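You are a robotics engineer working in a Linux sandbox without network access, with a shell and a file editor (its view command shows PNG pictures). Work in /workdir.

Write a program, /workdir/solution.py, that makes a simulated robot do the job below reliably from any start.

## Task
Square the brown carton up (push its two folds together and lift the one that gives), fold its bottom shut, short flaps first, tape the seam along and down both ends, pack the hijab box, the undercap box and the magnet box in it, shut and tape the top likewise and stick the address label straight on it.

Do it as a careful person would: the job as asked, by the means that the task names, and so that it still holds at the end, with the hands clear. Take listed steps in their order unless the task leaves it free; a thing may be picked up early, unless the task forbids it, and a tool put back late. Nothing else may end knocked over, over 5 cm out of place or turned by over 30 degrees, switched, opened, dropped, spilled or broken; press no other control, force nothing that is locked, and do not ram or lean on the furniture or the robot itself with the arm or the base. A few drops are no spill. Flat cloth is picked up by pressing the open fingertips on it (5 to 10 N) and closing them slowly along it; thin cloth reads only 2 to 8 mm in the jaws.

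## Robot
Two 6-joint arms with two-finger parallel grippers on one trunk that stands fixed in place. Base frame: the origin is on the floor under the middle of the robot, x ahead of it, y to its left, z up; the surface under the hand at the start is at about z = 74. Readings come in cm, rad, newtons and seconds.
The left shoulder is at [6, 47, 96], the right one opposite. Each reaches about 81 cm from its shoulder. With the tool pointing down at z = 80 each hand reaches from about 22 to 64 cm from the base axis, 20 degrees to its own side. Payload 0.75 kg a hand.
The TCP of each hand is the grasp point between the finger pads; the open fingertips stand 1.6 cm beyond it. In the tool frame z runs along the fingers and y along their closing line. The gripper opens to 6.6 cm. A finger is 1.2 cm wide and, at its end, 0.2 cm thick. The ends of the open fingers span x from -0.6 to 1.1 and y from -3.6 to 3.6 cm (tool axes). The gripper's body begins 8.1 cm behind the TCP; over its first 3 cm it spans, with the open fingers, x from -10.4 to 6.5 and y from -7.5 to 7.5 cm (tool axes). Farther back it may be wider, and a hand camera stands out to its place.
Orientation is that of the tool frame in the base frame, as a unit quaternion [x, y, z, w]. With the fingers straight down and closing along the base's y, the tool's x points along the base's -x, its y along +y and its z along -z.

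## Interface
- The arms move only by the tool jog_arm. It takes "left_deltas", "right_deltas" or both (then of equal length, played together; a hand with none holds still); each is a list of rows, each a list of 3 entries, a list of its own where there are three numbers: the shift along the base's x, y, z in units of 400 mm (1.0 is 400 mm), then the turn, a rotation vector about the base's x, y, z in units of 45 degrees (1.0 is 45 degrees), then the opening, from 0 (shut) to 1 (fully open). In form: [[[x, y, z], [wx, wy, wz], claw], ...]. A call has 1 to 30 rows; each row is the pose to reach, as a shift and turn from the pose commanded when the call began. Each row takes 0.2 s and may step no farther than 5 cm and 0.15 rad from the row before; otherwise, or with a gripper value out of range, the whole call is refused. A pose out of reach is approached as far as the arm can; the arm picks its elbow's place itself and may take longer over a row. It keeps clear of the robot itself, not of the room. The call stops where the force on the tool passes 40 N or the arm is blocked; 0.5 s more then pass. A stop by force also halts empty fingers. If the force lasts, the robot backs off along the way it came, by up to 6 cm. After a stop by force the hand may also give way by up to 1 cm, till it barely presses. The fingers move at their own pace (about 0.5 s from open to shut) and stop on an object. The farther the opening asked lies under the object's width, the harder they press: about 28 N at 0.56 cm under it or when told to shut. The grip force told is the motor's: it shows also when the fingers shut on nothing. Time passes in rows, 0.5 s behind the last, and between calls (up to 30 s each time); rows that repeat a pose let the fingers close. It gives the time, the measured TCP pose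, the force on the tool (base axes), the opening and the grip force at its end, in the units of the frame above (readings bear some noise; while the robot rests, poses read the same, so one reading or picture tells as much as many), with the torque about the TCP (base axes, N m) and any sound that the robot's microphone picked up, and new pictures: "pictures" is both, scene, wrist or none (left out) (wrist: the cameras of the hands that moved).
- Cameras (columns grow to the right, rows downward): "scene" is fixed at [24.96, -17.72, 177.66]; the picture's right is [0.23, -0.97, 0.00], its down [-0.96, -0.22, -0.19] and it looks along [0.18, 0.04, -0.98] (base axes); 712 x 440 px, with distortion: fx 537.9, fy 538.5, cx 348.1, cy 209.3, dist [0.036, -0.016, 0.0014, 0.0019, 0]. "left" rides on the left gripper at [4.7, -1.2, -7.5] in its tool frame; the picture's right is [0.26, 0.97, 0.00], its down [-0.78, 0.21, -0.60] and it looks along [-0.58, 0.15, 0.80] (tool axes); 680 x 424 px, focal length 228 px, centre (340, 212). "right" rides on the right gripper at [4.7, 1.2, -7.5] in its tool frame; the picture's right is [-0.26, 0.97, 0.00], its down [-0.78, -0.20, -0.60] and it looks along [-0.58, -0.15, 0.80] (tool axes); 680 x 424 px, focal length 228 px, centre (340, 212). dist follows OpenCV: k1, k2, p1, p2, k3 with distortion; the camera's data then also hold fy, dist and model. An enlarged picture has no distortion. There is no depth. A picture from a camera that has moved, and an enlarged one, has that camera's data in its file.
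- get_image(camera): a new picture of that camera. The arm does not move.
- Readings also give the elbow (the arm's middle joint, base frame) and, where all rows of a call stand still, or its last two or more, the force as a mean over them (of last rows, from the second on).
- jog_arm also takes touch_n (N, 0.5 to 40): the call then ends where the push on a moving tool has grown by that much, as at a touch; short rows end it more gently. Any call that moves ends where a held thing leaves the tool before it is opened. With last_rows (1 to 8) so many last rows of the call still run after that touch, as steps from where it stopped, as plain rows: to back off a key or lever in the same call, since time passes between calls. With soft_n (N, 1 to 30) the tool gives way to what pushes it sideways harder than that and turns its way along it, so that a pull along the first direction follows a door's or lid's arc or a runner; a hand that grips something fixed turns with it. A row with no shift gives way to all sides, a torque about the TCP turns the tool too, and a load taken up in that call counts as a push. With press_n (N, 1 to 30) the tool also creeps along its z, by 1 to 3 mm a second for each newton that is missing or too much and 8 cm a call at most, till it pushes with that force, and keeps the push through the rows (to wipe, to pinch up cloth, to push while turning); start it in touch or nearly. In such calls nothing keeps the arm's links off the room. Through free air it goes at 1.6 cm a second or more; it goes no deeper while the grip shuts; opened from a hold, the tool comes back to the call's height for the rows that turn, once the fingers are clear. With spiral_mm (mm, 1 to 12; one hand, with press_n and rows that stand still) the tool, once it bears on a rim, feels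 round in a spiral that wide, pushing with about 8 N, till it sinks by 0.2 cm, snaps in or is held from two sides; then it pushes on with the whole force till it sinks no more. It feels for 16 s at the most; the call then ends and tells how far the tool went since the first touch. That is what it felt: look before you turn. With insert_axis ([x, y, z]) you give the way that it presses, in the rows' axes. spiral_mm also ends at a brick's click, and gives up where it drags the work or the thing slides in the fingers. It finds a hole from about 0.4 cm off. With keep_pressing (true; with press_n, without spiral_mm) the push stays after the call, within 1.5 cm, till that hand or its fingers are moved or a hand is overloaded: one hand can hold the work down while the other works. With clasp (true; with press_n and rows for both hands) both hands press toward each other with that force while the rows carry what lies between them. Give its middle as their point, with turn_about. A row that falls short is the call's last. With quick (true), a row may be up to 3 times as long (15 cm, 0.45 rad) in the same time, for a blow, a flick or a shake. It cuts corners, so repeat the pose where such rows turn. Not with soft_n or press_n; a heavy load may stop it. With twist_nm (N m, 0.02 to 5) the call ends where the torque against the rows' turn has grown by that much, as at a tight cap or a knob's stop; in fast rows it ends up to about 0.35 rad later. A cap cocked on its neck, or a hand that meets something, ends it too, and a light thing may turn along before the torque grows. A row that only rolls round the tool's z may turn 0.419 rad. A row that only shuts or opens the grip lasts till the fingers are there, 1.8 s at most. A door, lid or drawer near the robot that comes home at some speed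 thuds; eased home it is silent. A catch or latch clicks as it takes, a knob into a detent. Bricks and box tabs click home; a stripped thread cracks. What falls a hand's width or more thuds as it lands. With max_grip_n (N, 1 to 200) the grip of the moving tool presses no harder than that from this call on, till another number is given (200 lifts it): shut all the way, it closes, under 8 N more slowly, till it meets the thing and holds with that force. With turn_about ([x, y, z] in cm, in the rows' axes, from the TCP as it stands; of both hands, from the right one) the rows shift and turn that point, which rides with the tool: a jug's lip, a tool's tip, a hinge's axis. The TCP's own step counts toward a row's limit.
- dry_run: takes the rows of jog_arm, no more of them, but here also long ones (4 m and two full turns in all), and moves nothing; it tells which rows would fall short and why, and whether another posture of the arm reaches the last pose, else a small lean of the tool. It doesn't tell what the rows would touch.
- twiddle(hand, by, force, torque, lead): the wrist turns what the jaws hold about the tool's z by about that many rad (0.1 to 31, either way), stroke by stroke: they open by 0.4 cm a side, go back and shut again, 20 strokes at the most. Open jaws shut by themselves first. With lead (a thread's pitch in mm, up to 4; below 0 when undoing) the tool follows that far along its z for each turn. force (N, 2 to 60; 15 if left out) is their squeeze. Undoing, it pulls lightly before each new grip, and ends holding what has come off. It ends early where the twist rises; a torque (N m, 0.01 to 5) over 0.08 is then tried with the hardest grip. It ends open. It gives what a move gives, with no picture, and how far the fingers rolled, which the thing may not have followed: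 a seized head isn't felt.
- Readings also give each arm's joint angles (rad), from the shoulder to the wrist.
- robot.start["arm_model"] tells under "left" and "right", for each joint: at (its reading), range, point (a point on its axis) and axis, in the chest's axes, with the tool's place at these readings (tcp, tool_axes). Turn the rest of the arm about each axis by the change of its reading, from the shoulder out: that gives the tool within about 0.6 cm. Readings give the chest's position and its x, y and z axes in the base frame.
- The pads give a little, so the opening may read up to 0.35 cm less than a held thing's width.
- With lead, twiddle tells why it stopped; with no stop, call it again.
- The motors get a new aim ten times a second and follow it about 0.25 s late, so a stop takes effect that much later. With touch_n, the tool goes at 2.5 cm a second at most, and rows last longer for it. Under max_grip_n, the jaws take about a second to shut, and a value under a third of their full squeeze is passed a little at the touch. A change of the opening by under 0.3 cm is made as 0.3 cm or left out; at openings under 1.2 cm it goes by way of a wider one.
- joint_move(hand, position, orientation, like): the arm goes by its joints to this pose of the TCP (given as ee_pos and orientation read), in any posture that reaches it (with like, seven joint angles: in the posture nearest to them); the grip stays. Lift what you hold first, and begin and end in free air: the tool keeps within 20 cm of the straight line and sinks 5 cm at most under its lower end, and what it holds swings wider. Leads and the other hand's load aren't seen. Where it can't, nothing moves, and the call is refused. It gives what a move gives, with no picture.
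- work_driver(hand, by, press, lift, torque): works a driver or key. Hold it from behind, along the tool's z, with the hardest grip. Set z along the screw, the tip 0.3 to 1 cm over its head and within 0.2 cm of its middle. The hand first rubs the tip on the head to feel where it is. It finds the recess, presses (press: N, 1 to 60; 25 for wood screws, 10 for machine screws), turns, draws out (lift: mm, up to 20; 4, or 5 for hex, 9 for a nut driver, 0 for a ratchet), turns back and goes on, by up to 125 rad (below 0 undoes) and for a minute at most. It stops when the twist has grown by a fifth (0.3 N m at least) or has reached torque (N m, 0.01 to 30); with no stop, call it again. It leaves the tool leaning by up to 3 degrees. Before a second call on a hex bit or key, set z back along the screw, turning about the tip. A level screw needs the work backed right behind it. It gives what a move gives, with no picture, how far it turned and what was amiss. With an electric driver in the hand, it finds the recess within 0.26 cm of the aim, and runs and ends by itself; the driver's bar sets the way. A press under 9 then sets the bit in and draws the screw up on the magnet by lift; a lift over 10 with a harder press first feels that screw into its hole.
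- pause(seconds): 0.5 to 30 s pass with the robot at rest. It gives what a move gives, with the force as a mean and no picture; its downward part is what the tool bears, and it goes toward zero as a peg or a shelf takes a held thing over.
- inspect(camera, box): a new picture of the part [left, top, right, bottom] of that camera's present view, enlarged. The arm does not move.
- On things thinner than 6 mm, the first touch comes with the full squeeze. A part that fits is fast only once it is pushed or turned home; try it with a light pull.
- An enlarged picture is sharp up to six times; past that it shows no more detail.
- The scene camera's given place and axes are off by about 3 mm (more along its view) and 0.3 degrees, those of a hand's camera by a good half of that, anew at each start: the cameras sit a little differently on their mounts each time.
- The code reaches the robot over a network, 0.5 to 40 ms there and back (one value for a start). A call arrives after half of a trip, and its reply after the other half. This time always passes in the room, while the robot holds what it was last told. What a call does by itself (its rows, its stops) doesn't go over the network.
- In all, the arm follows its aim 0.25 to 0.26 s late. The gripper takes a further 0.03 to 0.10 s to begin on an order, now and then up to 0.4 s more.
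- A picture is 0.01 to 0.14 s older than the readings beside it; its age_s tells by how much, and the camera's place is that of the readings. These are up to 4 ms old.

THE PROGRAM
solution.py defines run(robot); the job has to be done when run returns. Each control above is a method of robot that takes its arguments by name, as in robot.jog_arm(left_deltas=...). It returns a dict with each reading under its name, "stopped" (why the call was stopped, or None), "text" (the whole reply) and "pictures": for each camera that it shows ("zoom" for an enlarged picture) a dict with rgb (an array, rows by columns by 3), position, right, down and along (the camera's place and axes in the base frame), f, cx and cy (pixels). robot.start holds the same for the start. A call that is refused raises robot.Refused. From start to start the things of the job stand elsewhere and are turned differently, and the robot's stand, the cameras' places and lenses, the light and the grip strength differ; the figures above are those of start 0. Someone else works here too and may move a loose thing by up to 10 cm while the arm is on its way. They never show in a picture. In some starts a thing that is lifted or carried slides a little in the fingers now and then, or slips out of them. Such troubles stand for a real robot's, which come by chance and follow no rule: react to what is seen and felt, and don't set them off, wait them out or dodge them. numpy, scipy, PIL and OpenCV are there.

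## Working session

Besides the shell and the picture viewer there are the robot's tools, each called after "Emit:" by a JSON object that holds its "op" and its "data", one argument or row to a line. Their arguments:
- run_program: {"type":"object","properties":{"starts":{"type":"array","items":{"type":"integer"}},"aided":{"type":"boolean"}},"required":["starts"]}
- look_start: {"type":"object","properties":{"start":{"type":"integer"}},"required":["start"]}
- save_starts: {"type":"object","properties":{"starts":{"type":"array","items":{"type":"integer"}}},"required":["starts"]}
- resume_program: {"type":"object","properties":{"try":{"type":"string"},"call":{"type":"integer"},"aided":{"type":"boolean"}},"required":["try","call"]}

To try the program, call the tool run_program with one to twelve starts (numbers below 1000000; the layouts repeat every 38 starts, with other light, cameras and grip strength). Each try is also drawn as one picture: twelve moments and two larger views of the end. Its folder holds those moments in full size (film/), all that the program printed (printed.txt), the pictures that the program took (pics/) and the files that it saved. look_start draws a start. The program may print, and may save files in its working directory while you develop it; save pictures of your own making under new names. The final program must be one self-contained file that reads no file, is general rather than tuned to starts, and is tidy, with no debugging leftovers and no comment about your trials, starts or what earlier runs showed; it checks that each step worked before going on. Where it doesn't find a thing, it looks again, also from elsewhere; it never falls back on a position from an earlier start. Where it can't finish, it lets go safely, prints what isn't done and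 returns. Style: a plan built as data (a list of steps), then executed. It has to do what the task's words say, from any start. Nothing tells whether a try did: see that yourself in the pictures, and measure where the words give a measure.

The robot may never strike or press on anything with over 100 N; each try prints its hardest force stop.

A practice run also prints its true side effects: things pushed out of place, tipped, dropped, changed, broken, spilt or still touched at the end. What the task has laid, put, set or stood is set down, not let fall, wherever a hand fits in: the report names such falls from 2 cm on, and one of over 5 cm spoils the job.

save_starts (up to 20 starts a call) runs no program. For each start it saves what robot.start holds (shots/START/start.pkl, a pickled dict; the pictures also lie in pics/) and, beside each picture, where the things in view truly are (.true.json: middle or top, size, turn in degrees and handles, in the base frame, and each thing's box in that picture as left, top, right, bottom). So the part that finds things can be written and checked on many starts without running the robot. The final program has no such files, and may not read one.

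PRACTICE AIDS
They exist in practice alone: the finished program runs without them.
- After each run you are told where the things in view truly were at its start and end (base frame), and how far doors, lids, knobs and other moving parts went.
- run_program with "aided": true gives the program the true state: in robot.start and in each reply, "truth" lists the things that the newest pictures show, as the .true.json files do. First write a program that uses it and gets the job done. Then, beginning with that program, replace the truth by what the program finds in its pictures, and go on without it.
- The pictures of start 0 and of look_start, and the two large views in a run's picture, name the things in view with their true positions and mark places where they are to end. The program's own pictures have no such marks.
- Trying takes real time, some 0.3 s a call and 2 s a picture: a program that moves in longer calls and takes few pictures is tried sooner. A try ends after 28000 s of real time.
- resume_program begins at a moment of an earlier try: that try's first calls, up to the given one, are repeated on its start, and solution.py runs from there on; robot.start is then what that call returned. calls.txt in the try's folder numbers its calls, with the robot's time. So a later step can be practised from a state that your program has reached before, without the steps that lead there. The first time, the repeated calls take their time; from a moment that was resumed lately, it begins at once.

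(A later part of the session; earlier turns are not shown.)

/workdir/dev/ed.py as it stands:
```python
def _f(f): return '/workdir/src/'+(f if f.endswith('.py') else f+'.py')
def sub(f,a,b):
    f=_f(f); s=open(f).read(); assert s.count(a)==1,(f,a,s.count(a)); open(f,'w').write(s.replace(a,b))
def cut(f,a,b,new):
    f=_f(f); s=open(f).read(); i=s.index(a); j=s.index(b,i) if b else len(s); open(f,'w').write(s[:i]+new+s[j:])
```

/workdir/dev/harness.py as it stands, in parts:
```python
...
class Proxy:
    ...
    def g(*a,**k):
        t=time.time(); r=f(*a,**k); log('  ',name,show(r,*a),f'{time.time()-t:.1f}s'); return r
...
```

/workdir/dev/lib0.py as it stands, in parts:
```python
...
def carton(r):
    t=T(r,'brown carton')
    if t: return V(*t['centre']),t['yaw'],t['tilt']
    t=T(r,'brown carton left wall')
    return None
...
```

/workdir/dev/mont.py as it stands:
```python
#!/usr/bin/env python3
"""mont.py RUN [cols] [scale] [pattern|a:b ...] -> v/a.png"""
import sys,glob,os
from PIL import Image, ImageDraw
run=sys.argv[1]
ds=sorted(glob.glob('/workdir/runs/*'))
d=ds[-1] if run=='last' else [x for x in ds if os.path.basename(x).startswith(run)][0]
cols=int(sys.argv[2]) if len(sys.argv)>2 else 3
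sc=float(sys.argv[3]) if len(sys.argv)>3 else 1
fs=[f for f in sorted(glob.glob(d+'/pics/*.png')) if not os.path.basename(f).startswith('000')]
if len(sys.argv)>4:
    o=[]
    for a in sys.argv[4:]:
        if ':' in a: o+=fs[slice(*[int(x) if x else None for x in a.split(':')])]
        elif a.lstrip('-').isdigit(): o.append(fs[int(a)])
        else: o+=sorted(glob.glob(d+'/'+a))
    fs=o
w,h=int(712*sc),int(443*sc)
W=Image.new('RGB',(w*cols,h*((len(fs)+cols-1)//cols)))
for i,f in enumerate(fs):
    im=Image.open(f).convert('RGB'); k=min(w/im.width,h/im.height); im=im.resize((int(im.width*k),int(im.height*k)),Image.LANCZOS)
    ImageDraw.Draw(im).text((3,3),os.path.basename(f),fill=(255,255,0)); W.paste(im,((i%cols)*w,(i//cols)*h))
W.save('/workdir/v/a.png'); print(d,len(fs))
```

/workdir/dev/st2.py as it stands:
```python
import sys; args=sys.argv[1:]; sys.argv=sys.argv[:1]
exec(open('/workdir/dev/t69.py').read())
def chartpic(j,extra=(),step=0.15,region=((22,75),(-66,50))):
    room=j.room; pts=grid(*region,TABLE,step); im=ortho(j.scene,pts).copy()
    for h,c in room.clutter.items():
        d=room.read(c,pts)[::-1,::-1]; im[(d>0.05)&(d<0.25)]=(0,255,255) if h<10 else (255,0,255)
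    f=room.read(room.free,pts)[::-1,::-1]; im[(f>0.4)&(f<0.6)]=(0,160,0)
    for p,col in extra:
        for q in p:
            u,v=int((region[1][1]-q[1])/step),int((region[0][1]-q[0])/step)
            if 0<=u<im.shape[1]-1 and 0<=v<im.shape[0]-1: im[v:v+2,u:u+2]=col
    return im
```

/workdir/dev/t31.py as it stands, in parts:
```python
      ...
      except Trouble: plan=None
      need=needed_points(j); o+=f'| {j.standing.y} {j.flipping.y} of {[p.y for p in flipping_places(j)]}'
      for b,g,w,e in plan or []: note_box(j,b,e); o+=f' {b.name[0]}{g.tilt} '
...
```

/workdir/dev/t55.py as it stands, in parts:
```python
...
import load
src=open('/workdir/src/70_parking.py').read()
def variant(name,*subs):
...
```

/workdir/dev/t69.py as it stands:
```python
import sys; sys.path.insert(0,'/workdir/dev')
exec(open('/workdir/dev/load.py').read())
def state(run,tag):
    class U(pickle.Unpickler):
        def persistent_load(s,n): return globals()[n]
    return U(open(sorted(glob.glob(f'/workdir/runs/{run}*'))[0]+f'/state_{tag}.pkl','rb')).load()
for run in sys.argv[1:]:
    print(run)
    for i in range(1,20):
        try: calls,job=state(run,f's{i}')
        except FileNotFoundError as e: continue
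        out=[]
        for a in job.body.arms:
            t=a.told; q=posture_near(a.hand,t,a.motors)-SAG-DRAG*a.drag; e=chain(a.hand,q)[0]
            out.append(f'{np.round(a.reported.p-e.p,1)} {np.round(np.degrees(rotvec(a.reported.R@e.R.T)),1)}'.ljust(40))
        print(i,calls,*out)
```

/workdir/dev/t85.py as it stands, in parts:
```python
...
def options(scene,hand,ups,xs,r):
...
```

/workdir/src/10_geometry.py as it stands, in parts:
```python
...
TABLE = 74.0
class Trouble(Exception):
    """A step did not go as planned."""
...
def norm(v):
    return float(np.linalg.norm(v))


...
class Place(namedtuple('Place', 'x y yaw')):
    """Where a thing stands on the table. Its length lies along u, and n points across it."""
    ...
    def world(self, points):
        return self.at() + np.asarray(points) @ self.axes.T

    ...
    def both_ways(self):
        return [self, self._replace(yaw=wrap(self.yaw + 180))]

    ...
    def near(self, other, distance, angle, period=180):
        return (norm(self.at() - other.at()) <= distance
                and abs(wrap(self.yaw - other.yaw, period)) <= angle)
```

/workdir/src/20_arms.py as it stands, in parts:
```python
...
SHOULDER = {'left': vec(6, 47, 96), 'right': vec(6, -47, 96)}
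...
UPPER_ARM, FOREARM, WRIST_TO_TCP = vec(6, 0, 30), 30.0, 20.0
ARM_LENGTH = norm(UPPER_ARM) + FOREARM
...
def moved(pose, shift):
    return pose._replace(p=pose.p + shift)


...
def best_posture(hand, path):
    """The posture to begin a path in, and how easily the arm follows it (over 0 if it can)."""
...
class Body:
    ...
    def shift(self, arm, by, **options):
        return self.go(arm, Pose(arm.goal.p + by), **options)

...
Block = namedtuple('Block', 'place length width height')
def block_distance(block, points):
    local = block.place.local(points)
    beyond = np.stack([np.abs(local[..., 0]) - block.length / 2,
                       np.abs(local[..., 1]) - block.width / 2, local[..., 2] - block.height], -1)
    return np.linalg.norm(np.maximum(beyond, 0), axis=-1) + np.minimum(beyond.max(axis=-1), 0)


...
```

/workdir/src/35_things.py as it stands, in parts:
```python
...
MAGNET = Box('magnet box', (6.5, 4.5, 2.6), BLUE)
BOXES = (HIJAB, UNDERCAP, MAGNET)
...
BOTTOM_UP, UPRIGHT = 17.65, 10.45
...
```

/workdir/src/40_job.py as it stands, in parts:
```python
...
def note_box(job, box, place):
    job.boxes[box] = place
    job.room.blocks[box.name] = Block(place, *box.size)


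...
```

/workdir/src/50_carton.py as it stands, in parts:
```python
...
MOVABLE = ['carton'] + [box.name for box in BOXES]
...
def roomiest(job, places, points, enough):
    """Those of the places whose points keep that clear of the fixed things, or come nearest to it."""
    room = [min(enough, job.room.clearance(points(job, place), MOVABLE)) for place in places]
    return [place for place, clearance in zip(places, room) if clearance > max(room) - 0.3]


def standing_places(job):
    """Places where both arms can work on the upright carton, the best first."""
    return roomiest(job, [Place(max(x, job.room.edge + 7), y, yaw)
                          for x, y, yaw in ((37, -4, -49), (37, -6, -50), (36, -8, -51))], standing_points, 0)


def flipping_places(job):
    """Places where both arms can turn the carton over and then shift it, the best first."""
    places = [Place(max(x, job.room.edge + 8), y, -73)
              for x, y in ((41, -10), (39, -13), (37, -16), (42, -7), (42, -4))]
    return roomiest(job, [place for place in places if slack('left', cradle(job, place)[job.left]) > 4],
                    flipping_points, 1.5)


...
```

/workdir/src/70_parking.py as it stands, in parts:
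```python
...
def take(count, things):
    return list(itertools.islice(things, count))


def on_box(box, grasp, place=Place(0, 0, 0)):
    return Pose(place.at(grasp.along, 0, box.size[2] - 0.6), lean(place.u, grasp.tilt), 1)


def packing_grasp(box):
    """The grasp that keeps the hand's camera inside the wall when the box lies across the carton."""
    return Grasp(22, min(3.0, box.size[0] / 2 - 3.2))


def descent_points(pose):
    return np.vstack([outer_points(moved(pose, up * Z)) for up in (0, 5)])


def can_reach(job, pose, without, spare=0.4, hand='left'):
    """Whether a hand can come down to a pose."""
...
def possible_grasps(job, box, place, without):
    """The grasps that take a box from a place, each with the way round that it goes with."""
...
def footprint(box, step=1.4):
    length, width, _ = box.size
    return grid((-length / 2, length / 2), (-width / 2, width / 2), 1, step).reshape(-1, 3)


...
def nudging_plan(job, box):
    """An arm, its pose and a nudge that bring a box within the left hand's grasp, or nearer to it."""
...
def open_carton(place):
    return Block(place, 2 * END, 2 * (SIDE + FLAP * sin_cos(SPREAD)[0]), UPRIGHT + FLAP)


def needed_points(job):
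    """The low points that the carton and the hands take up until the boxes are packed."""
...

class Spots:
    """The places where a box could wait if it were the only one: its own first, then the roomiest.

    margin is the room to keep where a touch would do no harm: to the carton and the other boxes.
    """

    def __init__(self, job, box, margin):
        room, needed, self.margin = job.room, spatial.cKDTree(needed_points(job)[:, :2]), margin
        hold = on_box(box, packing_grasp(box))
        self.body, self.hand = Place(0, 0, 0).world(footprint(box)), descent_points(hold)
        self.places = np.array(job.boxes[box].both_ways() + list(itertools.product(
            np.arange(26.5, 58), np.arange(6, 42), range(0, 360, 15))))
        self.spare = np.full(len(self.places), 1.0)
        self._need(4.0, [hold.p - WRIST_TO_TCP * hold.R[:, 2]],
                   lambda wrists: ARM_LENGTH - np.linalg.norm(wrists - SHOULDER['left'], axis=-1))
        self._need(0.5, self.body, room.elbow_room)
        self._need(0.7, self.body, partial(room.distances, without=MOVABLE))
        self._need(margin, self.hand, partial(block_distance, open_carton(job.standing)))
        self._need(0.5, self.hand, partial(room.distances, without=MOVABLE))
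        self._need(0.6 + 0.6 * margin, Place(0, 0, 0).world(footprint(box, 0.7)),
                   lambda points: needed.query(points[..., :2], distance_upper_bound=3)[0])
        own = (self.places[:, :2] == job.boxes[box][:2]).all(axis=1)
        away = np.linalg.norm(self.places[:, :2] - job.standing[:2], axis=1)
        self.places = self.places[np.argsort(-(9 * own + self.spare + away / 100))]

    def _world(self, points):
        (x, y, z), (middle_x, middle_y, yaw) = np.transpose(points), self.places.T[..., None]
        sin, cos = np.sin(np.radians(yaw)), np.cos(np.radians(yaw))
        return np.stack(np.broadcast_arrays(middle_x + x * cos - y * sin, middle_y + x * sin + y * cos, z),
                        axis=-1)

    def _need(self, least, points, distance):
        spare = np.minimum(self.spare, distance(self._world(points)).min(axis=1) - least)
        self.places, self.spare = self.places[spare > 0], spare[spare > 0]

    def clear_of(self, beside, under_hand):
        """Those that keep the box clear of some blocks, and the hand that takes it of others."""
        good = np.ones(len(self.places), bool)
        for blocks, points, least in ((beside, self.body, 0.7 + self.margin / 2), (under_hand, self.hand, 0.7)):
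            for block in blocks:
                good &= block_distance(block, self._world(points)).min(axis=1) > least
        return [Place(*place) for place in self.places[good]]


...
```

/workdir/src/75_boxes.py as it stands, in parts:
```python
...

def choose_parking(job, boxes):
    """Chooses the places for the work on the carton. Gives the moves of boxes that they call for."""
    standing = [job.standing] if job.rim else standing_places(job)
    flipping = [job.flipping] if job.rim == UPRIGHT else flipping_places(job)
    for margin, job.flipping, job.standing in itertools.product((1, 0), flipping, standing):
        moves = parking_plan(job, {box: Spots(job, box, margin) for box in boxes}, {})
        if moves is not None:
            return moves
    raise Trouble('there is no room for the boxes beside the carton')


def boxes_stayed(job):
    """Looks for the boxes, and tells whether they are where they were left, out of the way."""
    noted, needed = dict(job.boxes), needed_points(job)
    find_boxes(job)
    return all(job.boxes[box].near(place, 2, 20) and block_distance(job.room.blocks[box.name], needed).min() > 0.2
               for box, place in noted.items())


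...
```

```bash
cd /workdir/dev; python - <<'E'
from ed import *
cut('70_parking','class Spots:',None,
'''class Spots:
    """The places where a box could wait if it were the only one: its own first, then the roomiest.

    margin is the room to keep where a touch would do no harm: to the carton and the other boxes.
    """

    def __init__(self, job, box, margin):
        room, needed = job.room, spatial.cKDTree(needed_points(job)[:, :2])
        self.box, self.margin, hold = box, margin, on_box(box, packing_grasp(box))
        self.body, self.hand = Place(0, 0, 0).world(footprint(box)), descent_points(hold)
        self.places = np.array(job.boxes[box].both_ways() + list(itertools.product(
            np.arange(26.5, 58), np.arange(6, 42), range(0, 360, 15))))
        self.spare = np.full(len(self.places), 1.0)
        self._need(4.0, [hold.p - WRIST_TO_TCP * hold.R[:, 2]],
                   lambda wrists: ARM_LENGTH - np.linalg.norm(wrists - SHOULDER['left'], axis=-1))
        self._need(0.5, self.body, room.elbow_room)
        self._need(0.7, self.body, partial(room.distances, without=MOVABLE))
        self._need(margin, self.hand, partial(block_distance, open_carton(job.standing)))
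        self._need(0.5, self.hand, partial(room.distances, without=MOVABLE))
        self._need(0.6 + 0.6 * margin, Place(0, 0, 0).world(footprint(box, 0.7)),
                   lambda points: needed.query(points[..., :2], distance_upper_bound=3)[0])
        own = (self.places[:, :2] == job.boxes[box][:2]).all(axis=1)
        away = np.linalg.norm(self.places[:, :2] - job.standing[:2], axis=1)
        order = np.argsort(-(9 * own + self.spare + away / 100))
        self.places = self.places[np.r_[order[:50], order[50::1 + len(order) // 600]]]

    def _world(self, points):
        (x, y, z), (middle_x, middle_y, yaw) = np.transpose(points), self.places.T[..., None]
        sin, cos = np.sin(np.radians(yaw)), np.cos(np.radians(yaw))
        return np.stack(np.broadcast_arrays(middle_x + x * cos - y * sin, middle_y + x * sin + y * cos, z),
                        axis=-1)

    def _need(self, least, points, distance):
        spare = np.minimum(self.spare, distance(self._world(points)).min(axis=1) - least)
        self.places, self.spare = self.places[spare > 0], spare[spare > 0]

    def clear_of(self, blocks, with_fingers=False):
        """For each block, which spots keep the box clear of it."""
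        points = self._world(np.vstack([self.body, self.hand[with_fingers & (self.hand[:, 2] < TABLE + 6)]]))
        return np.array([block_distance(block, points).min(axis=1) > 0.7 + self.margin / 2 for block in blocks],
                        bool).reshape(len(blocks), len(points))


class Parking:
    """A search for moves that bring the boxes to spots where none blocks the hand's way to another."""

    def __init__(self, job, boxes, margin):
        self.job, self.spots, self.together = job, {box: Spots(job, box, margin) for box in boxes}, {}
        for first, later in itertools.combinations(boxes, 2):
            blocks = [Block(Place(*place), *later.size) for place in self.spots[later].places]
            self.together[later, first] = self.spots[first].clear_of(blocks, with_fingers=True)
            self.together[first, later] = self.together[later, first].T

    def plan(self):
        return self._moves({box: np.ones(len(spots.places), bool) for box, spots in self.spots.items()})

    def _goals(self, box, options):
        """The spots that are free for a box now, each with the options that it leaves to the others."""
        blocks = [self.job.room.blocks[other.name] for other in self.job.boxes if other != box]
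        for index in np.flatnonzero(options[box] & self.spots[box].clear_of(blocks).all(axis=0)):
            left = {other: options[other] & self.together[box, other][index] for other in options if other != box}
            if all(map(np.any, left.values())) and all(self.together[a, b][np.ix_(left[a], left[b])].any()
                                                       for a, b in itertools.combinations(left, 2)):
                yield Place(*self.spots[box].places[index]), left

    def _moves(self, options):
        """The moves, or None. options tells which spots are open to each box that still needs one."""
        job = self.job
        for box in options:
            start, tried = job.boxes[box], []
            grasps = take(6, possible_grasps(job, box, start, [box.name]))
            for goal, left in self._goals(box, options):
                stays, hold = goal.near(start, 0.01, 0.01), on_box(box, packing_grasp(box), goal)
                if len(tried) == 10 or not (stays or grasps):
                    break
                if (any(goal.near(place, 1.5, 20) for place in tried)
                        or best_posture('left', [moved(hold, 6 * Z), hold])[1] < 0.05):
                    continue
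                moves = ((box, grasp, way, end) for grasp, way in grasps for end in goal.both_ways()
                         if can_reach(job, on_box(box, grasp, end), [box.name]))
                moves = [] if stays else take(1, moves)
                if stays or moves:
                    tried.append(goal)
                    note_box(job, box, goal)
                    rest = self._moves(left)
                    note_box(job, box, start)
                    if rest is not None:
                        return moves + rest
        return None if options else []
''')
cut('75_boxes','def choose_parking','def boxes_stayed',
'''def choose_parking(job, boxes):
    """Chooses the places for the work on the carton. Gives the moves of boxes that they call for."""
    standing = [job.standing] if job.rim else standing_places(job)
    for margin in (1, 0):
        flipping = [job.flipping] if job.rim == UPRIGHT else flipping_places(job, 0.7 + 0.8 * margin)
        for job.flipping, job.standing in itertools.product(flipping, standing):
            moves = Parking(job, boxes, margin).plan()
            if moves is not None:
                return moves
    raise Trouble('there is no room for the boxes beside the carton')


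''')
sub('50_carton',"def flipping_places(job):","def flipping_places(job, room):")
sub('50_carton',"flipping_points, 1.5)","flipping_points, room)")
E
cat > t43.py <<'E'
from st2 import *
import time
for run in args:
    j=state(run,'s1')[1]
    if run.endswith('12'): note_box(j,MAGNET,Place(45.9,2.5,86))
    t0=time.time()
    try: m=choose_parking(j,list(BOXES)); print(run,j.flipping.y,j.standing.y,[(b.name[0],g.tilt,np.round(e,1).tolist()) for b,g,w,e in m],round(time.time()-t0,1))
    except Trouble as e: print(run,e,round(time.time()-t0,1))
E
sed -i 's/flipping_places(j)\]/flipping_places(j,1.5)]/' t31.py; python t43.py 163_start24 163_start12 163_start16 163_start25 163_start37 163_start21
```

```text
163_start24 -16 -8 [('h', 15, [39.5, 16.0, -60.0]), ('m', 0, [47.5, 20.0, 285.0]), ('u', 0, [29.5, 18.0, 90.0])] 26.4
163_start12 -13 -4 [('u', 0, [32.5, 28.0, 30.0]), ('m', 15, [41.5, 27.0, 285.0]), ('h', 0, [33.5, 19.0, 195.0])] 53.5
163_start16 there is no room for the boxes beside the carton 100.7
163_start25 -13 -6 [('h', 28, [47.5, 17.0, -75.0]), ('m', 40, [38.5, 15.0, 45.0]), ('u', 0, [31.5, 20.0, 15.0])] 14.0
163_start37 there is no room for the boxes beside the carton 177.5
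163_start21 -7 -4 [('u', 0, [37.5, 28.0, 255.0]), ('m', 15, [47.5, 29.0, 270.0]), ('h', 0, [44.5, 19.0, 15.0])] 10.4
```

```bash
cd /workdir/dev; cat > t43.py <<'E'
from st2 import *
import time
for run in args:
    j=state(run,'s1')[1]; t0=time.time(); o=run+' '; stuck=plan=None
    for k in range(6):
      stuck=[b for b in BOXES if not any(possible_grasps(j,b,j.boxes[b],MOVABLE[1:]))]
      d=next(((b,d) for b in stuck for d in [nudging_plan(j,b)] if d),None)
      if d: b,(_,p,nu)=d; o+=f'nudge {b.name[0]} {nu.shift[:2].round()} '; note_box(j,b,nu.end); continue
      try: plan=choose_parking(j,[b for b in BOXES if b not in stuck])
      except Trouble: plan=None
      o+=f'| {j.standing.y} {j.flipping.y}'
      for b,g,w,e in plan or []: note_box(j,b,e); o+=f' {b.name[0]}{g.tilt} {np.round(e).astype(int).tolist()}'
      if not stuck or not plan: break
    if plan is None or stuck: o+=' STUCK '+str([len(list(possible_grasps(j,b,j.boxes[b],[b.name]))) for b in BOXES])
    print(o,f'{time.time()-t0:.0f}s',flush=True)
E
(python t43.py 163_start16 163_start12 153_start31 153_start17 159_start18 159_start5 > /tmp/a.txt 2>&1 &  python t43.py 163_start37 163_start22 163_start23 153_start11 159_start19 159_start20 > /tmp/b.txt 2>&1; wait); cat /tmp/a.txt /tmp/b.txt
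```

```text
163_start16 nudge h [-1.  8.] | -4 -13 u0 [32, 19, 15] m15 [58, 20, 270] h15 [46, 17, 30] 10s
163_start12 nudge m [-9. -3.] | -4 -13 u0 [32, 28, 30] m15 [42, 27, 285] h0 [34, 19, 195] 54s
153_start31 nudge h [-1.  5.] | -8 -10 u0 [46, 24, 345] h28 [44, 16, 330] m0 [34, 24, 270] 22s
153_start17 | -4 -10 h0 [44, 28, 345] u0 [30, 27, 270] 13s
159_start18 | -4 -7 h0 [58, 32, 345] u0 [48, 27, 105] m15 [38, 34, 90] 17s
159_start5 | -4 -13 h0 [58, 28, 345] 11s
163_start37 nudge m [-3. -3.] | -4 -10 u15 [58, 17, 285] m0 [50, 14, 300] h0 [44, 19, 30] 8s
163_start22 | -4 -10 h0 [50, 33, 15] u0 [32, 33, 210] 17s
163_start23 | -4 -10 h0 [56, 22, 345] u0 [32, 22, 15] m0 [44, 21, 165] 11s
153_start11 | -4 -4 h0 [54, 37, 195] u0 [32, 34, 105] 23s
159_start19 | -4 -7 h0 [48, 28, 345] u0 [32, 27, 30] 11s
159_start20 | -4 -10 h0 [42, 21, 45] u-15 [30, 24, 105] m0 [54, 30, 270] 11s
```

```bash
cd /workdir/dev; (python t31.py > /tmp/t31.txt 2>&1 &); cd ..; cat src/60_tape.py
```

```text
# --------------------------------------------------------------------------------------------
# Taping
# --------------------------------------------------------------------------------------------

# The right hand's pose in the gun's axes as it takes the handle. Friction alone does not keep the
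# heavy head up, so the gun is let tip between the fingers until its handle rests against the hand.
GUN_GRASP = Pose(vec(-3.4, -1.8, 2.3), lean(X, 7, 180))
GUN_HOLD = Pose(vec(-3.95, -1.8, 1.75), lean(X, 49, 180))
GUN_TOE = vec(16, 0, 0)
LOOSE_GRIP, FULL_GRIP = 10, 200
GUN_WEIGHT = 4.5
GUN_EXTENT = np.array([(along, across, up) for up in (0, 2 * GUN_MIDDLE) for along, across in
                       ((-15.5, -1.8), (-9, -1.8), (0, 5), (8, 5.5), (16, 0), (16, -6.5), (8, -6.5))])
ROLLER_RADIUS = 1.2
TAPE_WIDTH, TAIL = 4.8, 5.0

# The degrees by which the handle has twisted for each cm that it has forced the fingers apart.
PRYING = 35


def taping_place(job):
    return Place(max(37.0, job.room.edge + 7), -15.5, -47)


def tipping_path(place, slid=ZERO):
    """The right hand's way from the lying gun's handle up, with the gun's head left on the table.

    The gun is turned a little about the handle if the wrist needs that.
    """
    def path(twist):
        handle, axes = place.world(GUN_GRASP.p + slid), turn(Z, twist) @ place.axes
        spoke = GUN_GRASP.p + slid - GUN_TOE
        return [Pose(handle + axes @ (turn(Y, angle) @ spoke - spoke),
                     axes @ turn(Y, -min(13, angle / 2)) @ GUN_GRASP.R) for angle in range(0, 43, 7)]

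    return max(map(path, (0, 3.5, -3.5, 7, -7)), key=lambda poses: min(0.0, best_posture('right', poses)[1]))


def holds_gun(job):
    return 1.5 < job.right.opening < 4.0


def note_gun_hold(job, hold):
    job.gun_hold = hold
    roller, centre, extent = ((points - hold.p) @ hold.R for points in
                              (GUN_ROLLER, vec(2, 0, GUN_MIDDLE), GUN_EXTENT))
    job.right.carry(roller, GUN_WEIGHT, centre, extent)


def seen_gun_hold(view, pose):
    """The TCP's pose in the gun's axes for which handle and hub cover most red and least else, or None."""
    handle = np.vstack([slab((-10, -1.8), (-2.85, -0.75), GUN_MIDDLE + up) for up in (-1.3, 1.3)])
    red = ndimage.grey_closing(view.likeness(DEEP_RED)[::2, ::2], size=(9, 9)) - 0.5

    def merit(hold):
        mask = np.zeros(red.shape, np.uint8)
        for corners in (handle, lying_gun()[1]):
            pixels = np.clip(8 * view.project(seen_on(corners, hold, pose)), -1e5, 1e5)
            cv2.fillConvexPoly(mask, cv2.convexHull(pixels.astype(np.int32)), 1, shift=4)
        return float(red[mask > 0].sum()) / red.size

    hold, score = best_hold(GUN_HOLD, merit, range(-4, 3), (-1, 0, 1), np.arange(-15, 46, 7.5))
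    return hold if score > 0.008 else None


def gun_sits_well(job, slide=1.3, swing=9):
    """Looks how the gun sits between the fingers. Tells whether it can be worked with like that."""
    hold = seen_gun_hold(job.wrist_view(job.right), job.right.pose) or job.gun_hold
    log('   gun hold', hold is not job.gun_hold, rnd(hold.p - GUN_HOLD.p), rnd(np.degrees(rotvec(hold.R @ GUN_HOLD.R.T))[1]), job.right.opening)
    note_gun_hold(job, hold)
    return holds_gun(job) and same_hold(hold, GUN_HOLD, slide, swing)


def take_gun(job):
    body, arm = job.body, job.right
    for _ in range(5):
        find_gun(job)
        path = tipping_path(job.gun)
        body.reach(arm, moved(path[0], 14 * Z)._replace(grip=0.9), *path)
        body.shift(arm, -7 * Z)
        body.settle(arm)
        seen = fit_gun(job.wrist_view(arm), job.gun, 2, 6)
        if seen and seen.near(job.gun, 1.5, 5, 360):
            body.go(arm, path[0], speed=1.5)
            body.settle(arm)
            body.go(arm, Pose(grip=0), hold=14, max_grip_n=LOOSE_GRIP)
            note_gun_hold(job, GUN_HOLD)
            job.gun_home = job.gun_home or job.gun
            body.go(arm, *path, speed=1, hold=3, may_stop=True)
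            body.go(arm, Pose(), hold=3, max_grip_n=FULL_GRIP)
            if gun_sits_well(job):
                body.shift(arm, 9 * Z - 6 * X, speed=2)
                return
            if not holds_gun(job):
                leave_gun(job)
            elif job.gun.near(job.gun_home, 3, 15, 360):
                lay_gun_down(job, job.gun)
            else:
                body.shift(arm, 5 * Z, speed=1.5)
                put_gun_back(job)
        else:
            body.shift(arm, 10 * Z)
    raise Trouble('the tape gun does not come up')


def lay_gun_down(job, place):
    """Sets the gun's head on the table, lets it swing flat between the fingers and lets go."""
    body, arm = job.body, job.right
    path = tipping_path(place, job.gun_hold.p - GUN_HOLD.p)[::-1]
    body.go(arm, *path[:3], speed=1, may_stop=True)
    body.go(arm, *path[3:], speed=1, may_stop=True, max_grip_n=LOOSE_GRIP)
    job.gun = place
    leave_gun(job)


def leave_gun(job):
    body, arm = job.body, job.right
    arm.empty()
    job.gun_hold = None
    body.go(arm, arm.pose, Pose(grip=0.9), hold=2, max_grip_n=FULL_GRIP)
    body.go(arm, moved(arm.goal, -8 * arm.goal.R[:, 2]), moved(arm.goal, 20 * Z))


def put_gun_back(job):
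    """Lays the gun down where it was taken from."""
    body, arm, path = job.body, job.right, tipping_path(job.gun_home)[::-1]
    body.reach(arm, moved(path[0], 9 * Z - 6 * X), *path)
    gun_sits_well(job)
    body.go(arm, moved(path[0], 2 * Z), speed=2)
    body.settle(arm)
    lay_gun_down(job, job.gun_home)


def tidy_gun_away(job):
    """Sees to it that the gun lies where it was taken from."""
    for _ in range(3):
        find_gun(job)
        if job.gun.near(job.gun_home, 3, 15, 360):
            job.gun_home = None
            return
        take_gun(job)
        put_gun_back(job)
    raise Trouble('the tape gun is not back in its place')


class Roller:
    """The gun's roller, feeling its way over the carton.

    Points are in the carton's axes, from the middle of its top.
    """

    def __init__(self, job):
        self.job, self.arm, self.place, self.top = job, job.right, job.carton, job.rim + 0.2
        self.handle, self.twist, self.sense, self.cuts = self.arm.opening, 0.0, 1, 0
        self.take_face(X, 4.5)

    def take_face(self, normal, force):
        """Sets the face to roll on next, and the force to do that with."""
        self.normal, self.wanted, self.push, self.lead = normal, force, force - 1, ZERO

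    def pose(self, tilt, point, push=ZERO):
        """The pose that puts the roller at a point, with the gun upright and its top tilted ahead."""
        place = self.place
        axes = turn(place.u, 2) @ turn(place.n, -tilt) @ np.column_stack([-Z, place.u, -place.n])
        return self.arm.at(place.world(point + self.top * Z), axes @ self.job.gun_hold.R, 0,
                           place.axes @ push)

    def force(self):
        return self.arm.force(free=self.place.n) @ self.place.axes

    def note_twist(self):
        """Follows the handle as the load twists it between the fingers. The first wall twists it ahead."""
        pried = PRYING * max(0.0, self.arm.opening - self.handle)
        if self.normal[0] < 1 and pried < 1.2:
            self.sense = -1
        self.arm.point = turn(self.job.gun_hold.R[2], self.sense * pried - self.twist) @ self.arm.point
        self.twist = self.sense * pried

    def at(self):
        return self.place.local(self.arm.place()) - self.top * Z

    def learn(self, error):
        """Notes that the roller is farther than it was taken to be by that much."""
        self.arm.point = self.arm.point + self.place.axes @ error @ self.arm.pose.R

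    def go(self, tilt, point, push=ZERO):
        self.job.body.go(self.arm, self.pose(tilt, point + self.lead, push), speed=1.2, spin=0.06)
        self.cuts += self.job.body.heard.count('snap')
        if not holds_gun(self.job):
            raise Trouble('the tape gun has slipped out of the fingers')
        self.note_twist()
        return point - self.at()

    def hover(self, tilt, point):
        """Comes to a point in the air, against the pull of the tape."""
        for _ in range(4):
            off = self.go(tilt, point)
            self.lead = np.clip(self.lead + 0.8 * off, -2.5, 2.5)
            if norm(off) < 0.5:
                return

    def sight(self):
        """Learns how far aside the roller is from the tape that runs to it, as the scene camera shows it."""
        along, across, up = self.at()
        guess = self.place.shifted(along, across)
        band = plate(vec(-ROLLER_RADIUS, -TAPE_WIDTH / 2, self.top + up),
                     vec(-ROLLER_RADIUS, TAPE_WIDTH / 2, self.top + up), vec(4.7, 0, 3))
        rims = [band[[0, 1]], band[[1, 2]], band[[3, 0]]]
        seen, score = Edges(self.job.zoom(guess.at(2, 0, self.top), 9)).fit(rims, guess, 3, 3)
        log('   sight score', round(score, 2), rnd(guess.local(seen.at())), round(seen.yaw - guess.yaw, 1))
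        if score > 0.4:
            self.learn(guess.local(seen.at()) * Y)

    def press(self, tilt, point):
        """Rolls to a point on the face, and presses on it as hard as the fingers allow.

        The roller is steered toward the near side only: the other way, the gun would fold between the fingers.
        """
        normal, ahead, cuts = self.normal, np.cross(self.normal, Y), self.cuts
        self.lead = self.lead - (self.lead @ normal) * normal
        for _ in range(5):
            off, force = self.go(tilt, point, -self.push * normal), self.force() @ normal
            deep, give = off @ normal, self.arm.give(self.place.axes @ normal)
            self.lead = np.clip(self.lead + 0.6 * (off - deep * normal), -2.5, (2.5, self.lead[1], 2.5))
            self.lead -= min(0.0, self.lead @ ahead) * ahead
            bears = force > 0.45 * self.wanted or self.twist * normal[0] > 1
            if self.cuts > cuts:
                return
            if not bears:
                self.learn(0.6 * normal)
                continue
            missing = min(self.wanted - force, (6 - abs(self.twist)) / 2)
            self.learn(np.clip(deep, -0.6, 0.6) * normal)
            self.push = float(np.clip(self.push + missing - np.clip(deep, -0.6, 0.6) / give,
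                                      0.7 * self.wanted, 1.5 * self.wanted))
            if missing < 0.25 * self.wanted and norm(off) < 1.2:
                return
        if not bears:
            raise Trouble('the tape gun does not bear on the carton')
        if norm(off) > 2.5:
            raise Trouble('the tape gun is caught on the carton')


def easiest(hand, options):
    """The first of these paths that an arm follows easily, or else the easiest."""
    return max(options, key=lambda path: min(0.05, best_posture(hand, path)[1]))


def holding_paths(place, top):
    """The left hand's ways onto both long flaps near their end, and from there onto the far one."""
    def path(first, second):
        both, far = place.at(-6.5, 0, top), place.at(-3, 5.9, top)
        ahead, aside = lean(place.u, first), lean(heading(place.yaw - 55), second)
        return [tip_at(both + 12 * Z - 3 * place.u, ahead, 1), tip_at(both, ahead, 1),
                tip_at(both + 5 * Z - 3 * place.u, ahead, 0),
                tip_at(far + 5 * Z - 6 * place.u + 2 * place.n, aside, 0), tip_at(far, aside, 0)]

    return easiest('left', [path(*tilts) for tilts in ((45, 50), (30, 35), (30, 25), (20, 20))])


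def press_down(job, arm, pose, force):
    job.body.go(arm, moved(pose, 1.5 * Z)._replace(push=-4 * Z), speed=1.5)
    job.body.go(arm, pose._replace(push=-force * Z), speed=1)


def run_tape(job):
    """Holds the long flaps shut and draws one strip up one end, along the seam and down the other."""
    body, left, right, roller = job.body, job.left, job.right, Roller(job)
    holding, out = holding_paths(job.carton, roller.top), END + ROLLER_RADIUS
    body.reach(left, *holding)
    confirm_carton(job)
    body.go(left, moved(holding[1], 7.5 * Z))
    body.settle(left)
    press_down(job, left, holding[1], 10)
    body.reach(right, *(roller.pose(tilt, vec(along, 0, up)) for tilt, along, up in (
        (-32, out + 3, 5), (-32, out, -TAIL), (3, 8, 1.2), (3, -9, 1.2), (56, -out, 1.2), (32, -out, -TAIL))))
    if not gun_sits_well(job, 2.2, 14):
        raise Trouble('the tape gun has slid in the fingers')
    roller.hover(-32, vec(out + 3, 0, 1))
    roller.sight()
    roller.hover(-32, vec(out + 2.2, 0, -TAIL))
    for up in (-TAIL, -3.2, -1.4):
        roller.press(-32, vec(out, 0, up))
    roller.take_face(Z, 7.5)
    roller.go(-28, vec(out + 0.3, 0.3, 2.6))
    roller.hover(0, vec(END - 3, 0.6, 2.6))
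    for along, across in ((END - 3, 0.6), (5.5, 0.3), (2.8, 0.1)):
        roller.press(3, vec(along, across, ROLLER_RADIUS))
    body.go(left, moved(holding[1], Z)._replace(push=ZERO), *holding[2:4], moved(holding[4], 3 * Z))
    body.settle(left)
    press_down(job, left, holding[4], 10)
    for along in np.linspace(0, 2.2 - END, 4):
        roller.press(3, vec(along, along / 30, ROLLER_RADIUS))
    roller.take_face(-X, 4.8)
    roller.go(10, vec(1.2 - END, 0, 2.8))
    roller.go(50, vec(-out - 0.8, 0, 2))
    roller.hover(56, vec(-out - 0.9, 0, -2.1))
    cuts = roller.cuts
    for tilt, up in ((56, -2.1), (54, -3.3), (46, -4.2), (39, -4.8), (33, -5.4), (28, -6)):
        roller.press(tilt, vec(-out, 0, up))
        if roller.cuts > cuts:
            break
    roller.go(tilt, vec(-out - 2.5, 0, up))
    body.shift(right, 14 * Z, speed=2)
    body.go(left, moved(holding[4], Z)._replace(push=ZERO), moved(holding[3], 4 * Z))
    job.stand_clear(arms=[left])
    job.flaps = SHUT


def taped_share(view, place, line, beside):
    """The share of a line along which tape is seen, as far as beside to either side of it."""
    def colours(across):
        points = place.world(line + across * Y)
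        return np.stack([view.sample(view.log[..., channel], points) for channel in range(3)], axis=1)

    def covered(side):
        middle, bare = colours(side * beside), colours(side * 5.5)
        return (np.linalg.norm(middle - bare, axis=1) > 0.08) & (middle[:, 0] > bare[:, 0] - 0.3)

    log('   tape', [''.join('.#'[int(c)] for c in covered(side)) for side in (1, -1)])
    return min(covered(side).mean() for side in (1, -1))


def tape_down_ends(job):
    """Looks at both end walls with the hands' cameras. Tells whether tape runs down them."""
    place = job.carton

    def looking(side):
        ways = [heading(bearing(side * place.u) + swing) for swing in (0, 20, -20, 40, -40)]
        return easiest('left' if side > 0 else 'right', [
            [tip_at(place.at(-side * END, 0, job.rim + 5) - 7 * way, lean(way, 30), 1)] for way in ways])[0]

    job.body.travel([each_side(job, looking)])
    job.body.settle(job.left, job.right)
    return all(taped_share(job.wrist_view(arm), place,
                           np.linspace((along, 0, job.rim - 1.2), (along, 0, job.rim - 4), 10), 0) > 0.65
               for arm, along in ((job.left, -END), (job.right, END)))


def is_taped(job):
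    find_carton(job)
    seam = np.linspace((1 - END, 0, job.rim + 0.2), (END - 1, 0, job.rim + 0.2), 22)
    view = job.zoom(job.carton.at(up=job.rim), 15)
    return taped_share(view, job.carton, seam, 0.8) > 0.9 and tape_down_ends(job)


def tape_seam(job):
    if job.flaps == SHUT and is_taped(job):
        return
    job.flaps = AJAR
    shift_carton(job, taping_place(job), 1.5, 3)
    take_gun(job)
    run_tape(job)
    put_gun_back(job)
    if not is_taped(job):
        raise Trouble('the tape does not cover the seam and both ends')
```

```bash
cd /workdir; ./lg 163_start16 170 | sed -n '/^>> 6/,/call 420/p' | head -70; ls runs/163_start16/pics | sed -n '60,110p' | tr '\n' ' '
```

```text
>> 6 tape the bottom call 258 t=498
   stand ([36.6 -6.5 -52.2] (50 85 50 85 0)) TRUE [36.2 -5.9 -51] {fbf: 53 rbf: 93 rw: 88 bbf: 53} (86.6 90)
   confirm [0.1 0 0] -1 0.56 0.55
   squeeze 5 missing -0.8 F [-2.2 2.1 -0.9] [3.7 -4.6 -1.1] lag [0 0.4] give 0.07 0.42
   stand ([37.3 -15.5 -46.5] (50 85 50 85 0)) TRUE [36.9 -15.3 -47] {fbf: 53 rbf: 93 rw: 87 bbf: 53 lbf: 92 ftf: 1} (86.6 90)
   grip 10.2 2.24
   grip 31.7 2.18
   gun hold True [0.7 0 -0.2] 0.2 2.18
   gun_sits_well True TRUE droop 1 centre [0.4 0.4 3] handle [-9 -1.3 2.9]
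   confirm [0.2 0.1 0] 0 0.56 0.59
   gun hold True [0.3 0 0.2] 4.1 2.18
   gun_sits_well True TRUE droop 1 centre [0.3 -0.2 2.5] handle [-9.1 -1.9 2.4]
   go 298 [15.5 0 1] -32 0 at [15.5 0.3 1.1] lead [0 0 0] pt [0.5 0 -1.1] F [-0.1 0.3 1.5] pry 0  
   sight score 0.85 [-0.6 0.8 0] -6.7
   sight was [15.5 0.3 1.1] now [15.5 1.1 1.1] TRUE ([15.1 1.5 0.9] -34 4)
   go 300 [14.7 0 -5] -32 0 at [14.8 0.1 -4.9] lead [0 -0.2 -0.1] pt [-0 -0 -0.5] F [0.1 1.1 0.8] pry 0  
   go 301 [12.5 0 -5] -32 3.5 at [13 0.2 -4.9] lead [0 -0.3 -0.2] pt [0 -0.3 -0.5] F [4.9 0.1 3] pry 1  
   go 302 [12.5 0 -3.2] -32 3.9 at [12.3 0.2 -2.6] lead [0 -0.4 0] pt [0.2 0.1 -0.3] F [4.4 1.1 1.8] pry 1  heard: rip
   go 303 [12.5 0 -1.4] -32 3.6 at [12.6 0.1 -1] lead [0 -0.5 0] pt [0.2 -0.4 -0.3] F [4.6 0.9 2.4] pry 2  heard: rip
   go 304 [12.8 0.3 2.6] -28 0 at [12.1 0.5 3.1] lead [0 0 0] pt [0.1 0.3 -0.4] F [0.3 0.5 1.9] pry 0  
   go 305 [8.3 0.6 2.6] 0 0 at [8.8 0.2 2.4] lead [0 0 0] pt [0.1 0.3 -0.4] F [-0.1 1.1 -0.8] pry 0  
   go 306 [8.3 0.6 2.6] 0 0 at [8.6 0.5 2.2] lead [-0.4 0.3 0.1] pt [0.1 0.3 -0.4] F [0.1 2.3 -2.4] pry 0  
   go 307 [8.3 0.6 1.2] 3 6.5 at [9 0.4 1.8] lead [-0.6 0.4 0] pt [0.1 0.3 -0.4] F [0.3 0.7 5.1] pry 0  heard: rip
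   go 308 [8.3 0.6 1.2] 3 11.2 at [9.1 -0.4 1.1] lead [-1.1 0.4 0] pt [0.5 0.4 0] F [0.2 0.3 7] pry 0  
   go 309 [8.3 0.6 1.2] 3 11.2 at [9.1 -0.4 1.2] lead [-1.5 0.4 0] pt [0.5 0.4 -0] F [0.3 -0.8 8.5] pry 0  
   go 310 [8.3 0.6 1.2] 3 10.2 at [9.1 -0.4 1.2] lead [-2 0.4 0] pt [0.5 0.4 -0] F [0.8 -0.7 9.2] pry 0  
   go 311 [8.3 0.6 1.2] 3 8.4 at [8.6 -0.3 1.2] lead [-2.4 0.4 0] pt [0.5 0.4 -0] F [0.9 -1 7.9] pry 0  heard: rip
   go 312 [5.5 0.3 1.2] 3 8.1 at [5.7 -0.5 1.2] lead [-2.5 0.4 0] pt [0.5 0.4 -0] F [0.9 -0.9 7.6] pry 0  
   go 313 [2.8 0.1 1.2] 3 8.1 at [2.6 -0.6 1.2] lead [-2.5 0.4 0] pt [0.5 0.4 -0] F [0.8 -0.5 7.4] pry 0  heard: rip
   go 318 [0 0 1.2] 3 8.4 at [-0.2 -0.8 1.2] lead [-2.4 0.4 0] pt [0.5 0.4 0] F [0.7 -0.6 7.8] pry 0  heard: rip
   go 319 [-3 -0.1 1.2] 3 8 at [-3.2 -0.4 1.1] lead [-2.3 0.4 0] pt [0.5 0.4 0] F [0.8 -0.1 6] pry 0  heard: rip
   go 320 [-6.1 -0.2 1.2] 3 9.1 at [-6.1 -0.5 1.2] lead [-2.2 0.4 0] pt [0.5 0.4 -0.1] F [0.8 -0 7.1] pry 0  
   go 321 [-9.1 -0.3 1.2] 3 9.4 at [-9.3 -0.5 1.2] lead [-2.2 0.4 0] pt [0.4 0.3 -0.1] F [0.7 -0.1 7.9] pry 0  
   go 322 [-10.1 0 2.8] 10 0 at [-8.6 -0.4 2.6] lead [0 0 0] pt [0.5 0.3 -0.1] F [0.1 0.3 2.3] pry 0  
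   go 323 [-13.3 0 2] 50 0 at [-11.9 0.4 3.4] lead [0 0 0] pt [0.5 0.3 -0.1] F [-0.5 0.8 2] pry 0  
   !! call 324  heard: snap rip
   go 324 [-13.4 0 -2.1] 56 0 at [-12.7 0.4 -0.6] lead [0 0 0] pt [0.5 0.3 -0.1] F [-1.9 0.4 2.6] pry 0  heard: snap rip
   go 325 [-13.4 0 -2.1] 56 0 at [-12.7 0.2 -1.7] lead [-0.6 -0.3 -1.2] pt [0.5 0.3 -0.1] F [-0.6 0.7 2.2] pry 0  
   go 326 [-13.4 0 -2.1] 56 0 at [-13.2 0 -2.1] lead [-1.1 -0.4 -1.5] pt [0.5 0.3 -0.1] F [-0.5 1 1.9] pry 0  
   go 327 [-12.5 0 -2.1] 56 3.8 at [-12.6 0.3 -2.5] lead [0 -0.5 -1.5] pt [0.3 1.5 -0.3] F [-6 -0.1 3.4] pry -3  heard: rip
   go 328 [-12.5 0 -3.3] 54 3.4 at [-12.4 0.1 -3.4] lead [0 -0.7 -1.3] pt [0.2 2.2 -0.4] F [-5.7 -0.2 3.7] pry -6  
   !! call 329  heard: rip snap
   go 329 [-12.5 0 -4.2] 46 3.4 at [-12.4 0.3 -4] lead [0 -0.7 -1.2] pt [0 2.6 -0.5] F [-7 0.1 4.8] pry -7  heard: rip snap
   go 330 [-15 0 -4.2] 46 0 at [-13.3 -0.6 -4.5] lead [0 -0.9 -1.3] pt [0 2.6 -0.5] F [-0.7 0.6 2.6] pry -7  
   gun hold True [0.5 0 -0.4] 6.5 2.18
   gun_sits_well True TRUE droop 3 centre [0.5 0.4 3.2] handle [-8.9 -1.4 2.6]
   grip 10.5 2.21
   grip 0.1 5.88
   stand ([37 -15.5 -46.2] (90 90 90 90 0)) TRUE [36.8 -15.3 -46] {fbf: 90 rbf: 93 rw: 87 bbf: 90 lbf: 92 ftf: 1} (86.6 90)
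   tape [##....################ #.#..#################]
XX call 346 Trouble(the tape does not cover the seam and both ends) tape_seam:2291
   stand ([37 -15.5 -46.3] (90 90 90 90 0)) TRUE [36.8 -15.3 -46] {fbf: 90 rbf: 93 rw: 87 bbf: 90 lbf: 92 ftf: 1} (86.6 90)
   tape [##....################ #.#..#################]
   stand ([36.9 -15.7 -47] (0 90 50 90 0)) TRUE [36.8 -15.3 -46] {fbf: 90 rbf: 93 rw: 87 bbf: 90 lbf: 92 ftf: 1} (86.6 90)
   grip 9.8 2.24
   grip 31.5 2.18
   gun hold True [0.6 0 -0.2] 0.1 2.18
   gun_sits_well True TRUE droop 1 centre [0.6 0.4 3] handle [-8.9 -1.3 2.9]
   confirm [-0 0.2 0] 0 0.52 0.51
   gun hold True [0.3 0 0.2] 2 2.18
   gun_sits_well True TRUE droop 0 centre [0.6 -0.2 2.2] handle [-8.8 -1.9 2.2]
   go 373 [15.5 0 1] -32 0 at [15.6 0.4 1.1] lead [0 0 0] pt [0.1 0 -0.5] F [0.1 0.9 1.3] pry 0  
   sight score 0.86 [-0.7 0.8 0] -6.3
   sight was [15.6 0.4 1.1] now [15.6 1.1 1.1] TRUE ([14.9 1.1 0.8] -34 5)
   go 375 [14.7 0 -5] -32 0 at [14.8 -0 -5.2] lead [-0.1 -0.3 -0.1] pt [-0.5 -0 0] F [0.2 1 0.9] pry 0  
   go 376 [12.5 0 -5] -32 3.5 at [13.3 0.3 -4.6] lead [0 -0.3 0.1] pt [-0.4 -0.3 0.1] F [5.5 0.1 3.6] pry 1  
   go 377 [12.5 0 -3.2] -32 3.3 at [12.7 0.1 -2.9] lead [0 -0.5 0] pt [-0.2 -0.2 0.4] F [4.1 0.8 2.4] pry 2  heard: rip
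   go 378 [12.5 0 -1.4] -32 4 at [12.3 0.2 -0.8] lead [0 -0.5 0] pt [-0.1 -0 0.4] F [4.8 1.1 2.3] pry 2  heard: rip
   go 379 [12.8 0.3 2.6] -28 0 at [12.7 0.4 2.6] lead [0 0 0] pt [-0.2 -0.1 0.4] F [-0.1 0.2 1.5] pry 2  heard: rip
   go 380 [8.3 0.6 2.6] 0 0 at [8.4 0.3 2.5] lead [0 0 0] pt [-0.2 0.5 0.3] F [-0.1 2.4 -3.2] pry 0  
088_zoom.png 098_scene.json 098_scene.png 099_zoom.json 099_zoom.png 100_scene.json 100_scene.png 101_zoom.json 101_zoom.png 102_scene.json 102_scene.png 103_zoom.json 103_zoom.png 108_left.json 108_left.png 113_left.json 113_left.png 117_left.json 117_left.png 127_left.json 127_left.png 133_left.json 133_left.png 136_left.json 136_left.png 147_left.json 147_left.png 153_left.json 153_left.png 156_left.json 156_left.png 164_scene.json 164_scene.png 165_zoom.json 165_zoom.png 166_scene.json 166_scene.png 167_zoom.json 167_zoom.png 168_scene.json 168_scene.png 169_zoom.json 169_zoom.png 171_scene.json 171_scene.png 174_scene.json 174_scene.png 179_scene.json 179_scene.png 182_scene.json 182_scene.png 
```

```bash
cd /workdir; ls runs/163_start16/pics | grep -E "^3[34][0-9]_.*png"; python dev/mont.py 163_start16 2 1.0 pics/346_zoom.png pics/345_zoom.png 2>&1 | tail -1; for r in 21 22 23; do ./lg 163_start$r 150 | grep -B2 -A3 "heard: snap rip$" | grep -v "!!" | cut -c1-140; echo; done
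```

```text
330_zoom.png
ValueError: cannot write empty image
   go 577 [14.7 0 -5] -32 0 at [14.9 0 -5] lead [0 -0.1 0] pt [-0.9 0 0.5] F [0.3 0.8 1.1] pry 0  
   go 578 [12.5 0 -5] -32 3.5 at [12.5 0.2 -4.8] lead [0 -0.1 0.1] pt [-0.9 0 0.5] F [4.5 -0.1 3.3] pry 0  heard: rip
   go 579 [12.5 0 -3.2] -32 3.4 at [12.3 0.2 -3.1] lead [0 -0.2 0] pt [-0.9 -0 0.5] F [4 1.2 1.6] pry 0  heard: snap rip
   go 580 [12.5 0 -1.4] -32 3.4 at [12.5 0.2 -1.4] lead [0 -0.3 0] pt [-0.9 -0.4 0.5] F [3.9 1.5 1.6] pry 1  
   go 581 [12.8 0.3 2.6] -28 0 at [12.3 0.2 2.7] lead [0 0 0] pt [-1 -0 0.5] F [0.3 0.6 1.7] pry 0  
   go 582 [8.3 0.6 2.6] 0 0 at [9 0.1 2.3] lead [0 0 0] pt [-1 -0 0.5] F [0.2 0.2 2.4] pry 0  

   go 534 [14.7 0 -5] -32 0 at [14.4 -0.1 -5.3] lead [0.1 -0.2 0.2] pt [0.3 -0 -0.9] F [0.1 1.8 -0.1] pry 0  
   go 535 [12.5 0 -5] -32 3.5 at [12.3 0.1 -4.7] lead [0 -0.1 0.4] pt [0.3 -0 -0.9] F [4.3 0.5 1.9] pry 0  heard: rip
   go 536 [12.5 0 -3.2] -32 3.5 at [12.4 0 -3.1] lead [0 -0.2 0.2] pt [0.2 -0.1 -0.9] F [4.4 0.9 1.6] pry 0  heard: snap rip
   go 537 [12.5 0 -1.4] -32 3.5 at [12.4 0.2 -1.4] lead [0 -0.2 0.2] pt [0.3 -0.4 -0.9] F [4.3 1.1 1.8] pry 1  
   go 538 [12.8 0.3 2.6] -28 0 at [11.9 0.2 2.6] lead [0 0 0] pt [0.2 0 -1] F [-0.2 0.6 1] pry -1  heard: rip
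   go 539 [8.3 0.6 2.6] 0 0 at [9 0.3 2.4] lead [0 0 0] pt [0.2 -0.2 -1] F [0.2 -0 2.2] pry 0  heard: rip

   go 661 [12.5 0 -5] -32 3.5 at [13.6 0.1 -5.1] lead [0 -0.3 -0] pt [-2.1 -1 1.3] F [5.3 -0.7 4.5] pry 3  heard: rip snap rip
   go 662 [12.5 0 -3.2] -32 3.5 at [13.6 -0.2 -3.4] lead [0 -0.4 0.1] pt [-2.1 -1.3 1.3] F [6.6 1 2.9] pry 4  heard: snap rip
   go 663 [12.5 0 -1.4] -32 3.5 at [13.6 0.2 -0.9] lead [0 -0.4 0.2] pt [-2.1 -1.3 1.3] F [6.7 0.9 3.5] pry 4  heard: rip
   go 664 [12.8 0.3 2.6] -28 0 at [11 0.5 3.6] lead [0 0 0] pt [-2 0.9 1.3] F [-0.3 1.3 0.7] pry -1  
   go 665 [8.3 0.6 2.6] 0 0 at [9.4 0.3 2.1] lead [0 0 0] pt [-2 0.5 1.4] F [0.2 1.6 -1.1] pry 0  
```

```bash
cd /workdir; ls runs/163_start16/pics | grep -E "png" | awk -F_ '$1>310 && $1<345' | tr '\n' ' '; grep -n "" runs/163_start16/calls.txt | sed -n '343,348p' | cut -c1-150; for r in 21 22 23; do ./lg 163_start$r 150 | grep "  tape \["; echo; done
```

```text
311_right.png 317_right.png 321_scene.png 328_right.png 330_zoom.png 343:343 652.0 s jog_arm
344:344 653.5 s jog_arm
345:345 653.5 s inspect
346:346 654.9 s inspect
347:347 655.0 s inspect
348:348 656.0 s inspect
   tape [###################### ######################]
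   tape [########## ##########]
   tape [########## ##########]
   tape [###################### ######################]
   tape [########## ##########]
   tape [########## ##########]

   tape [###################### ######################]
   tape [########## ##########]
   tape [########## ##########]
   tape [###################### ######################]
   tape [########## ##########]
   tape [########## ##########]

   tape [###################### ######################]
   tape [########## ##########]
   tape [########## ##########]
   tape [###################### ######################]
   tape [########## ##########]
   tape [########## ##########]
```

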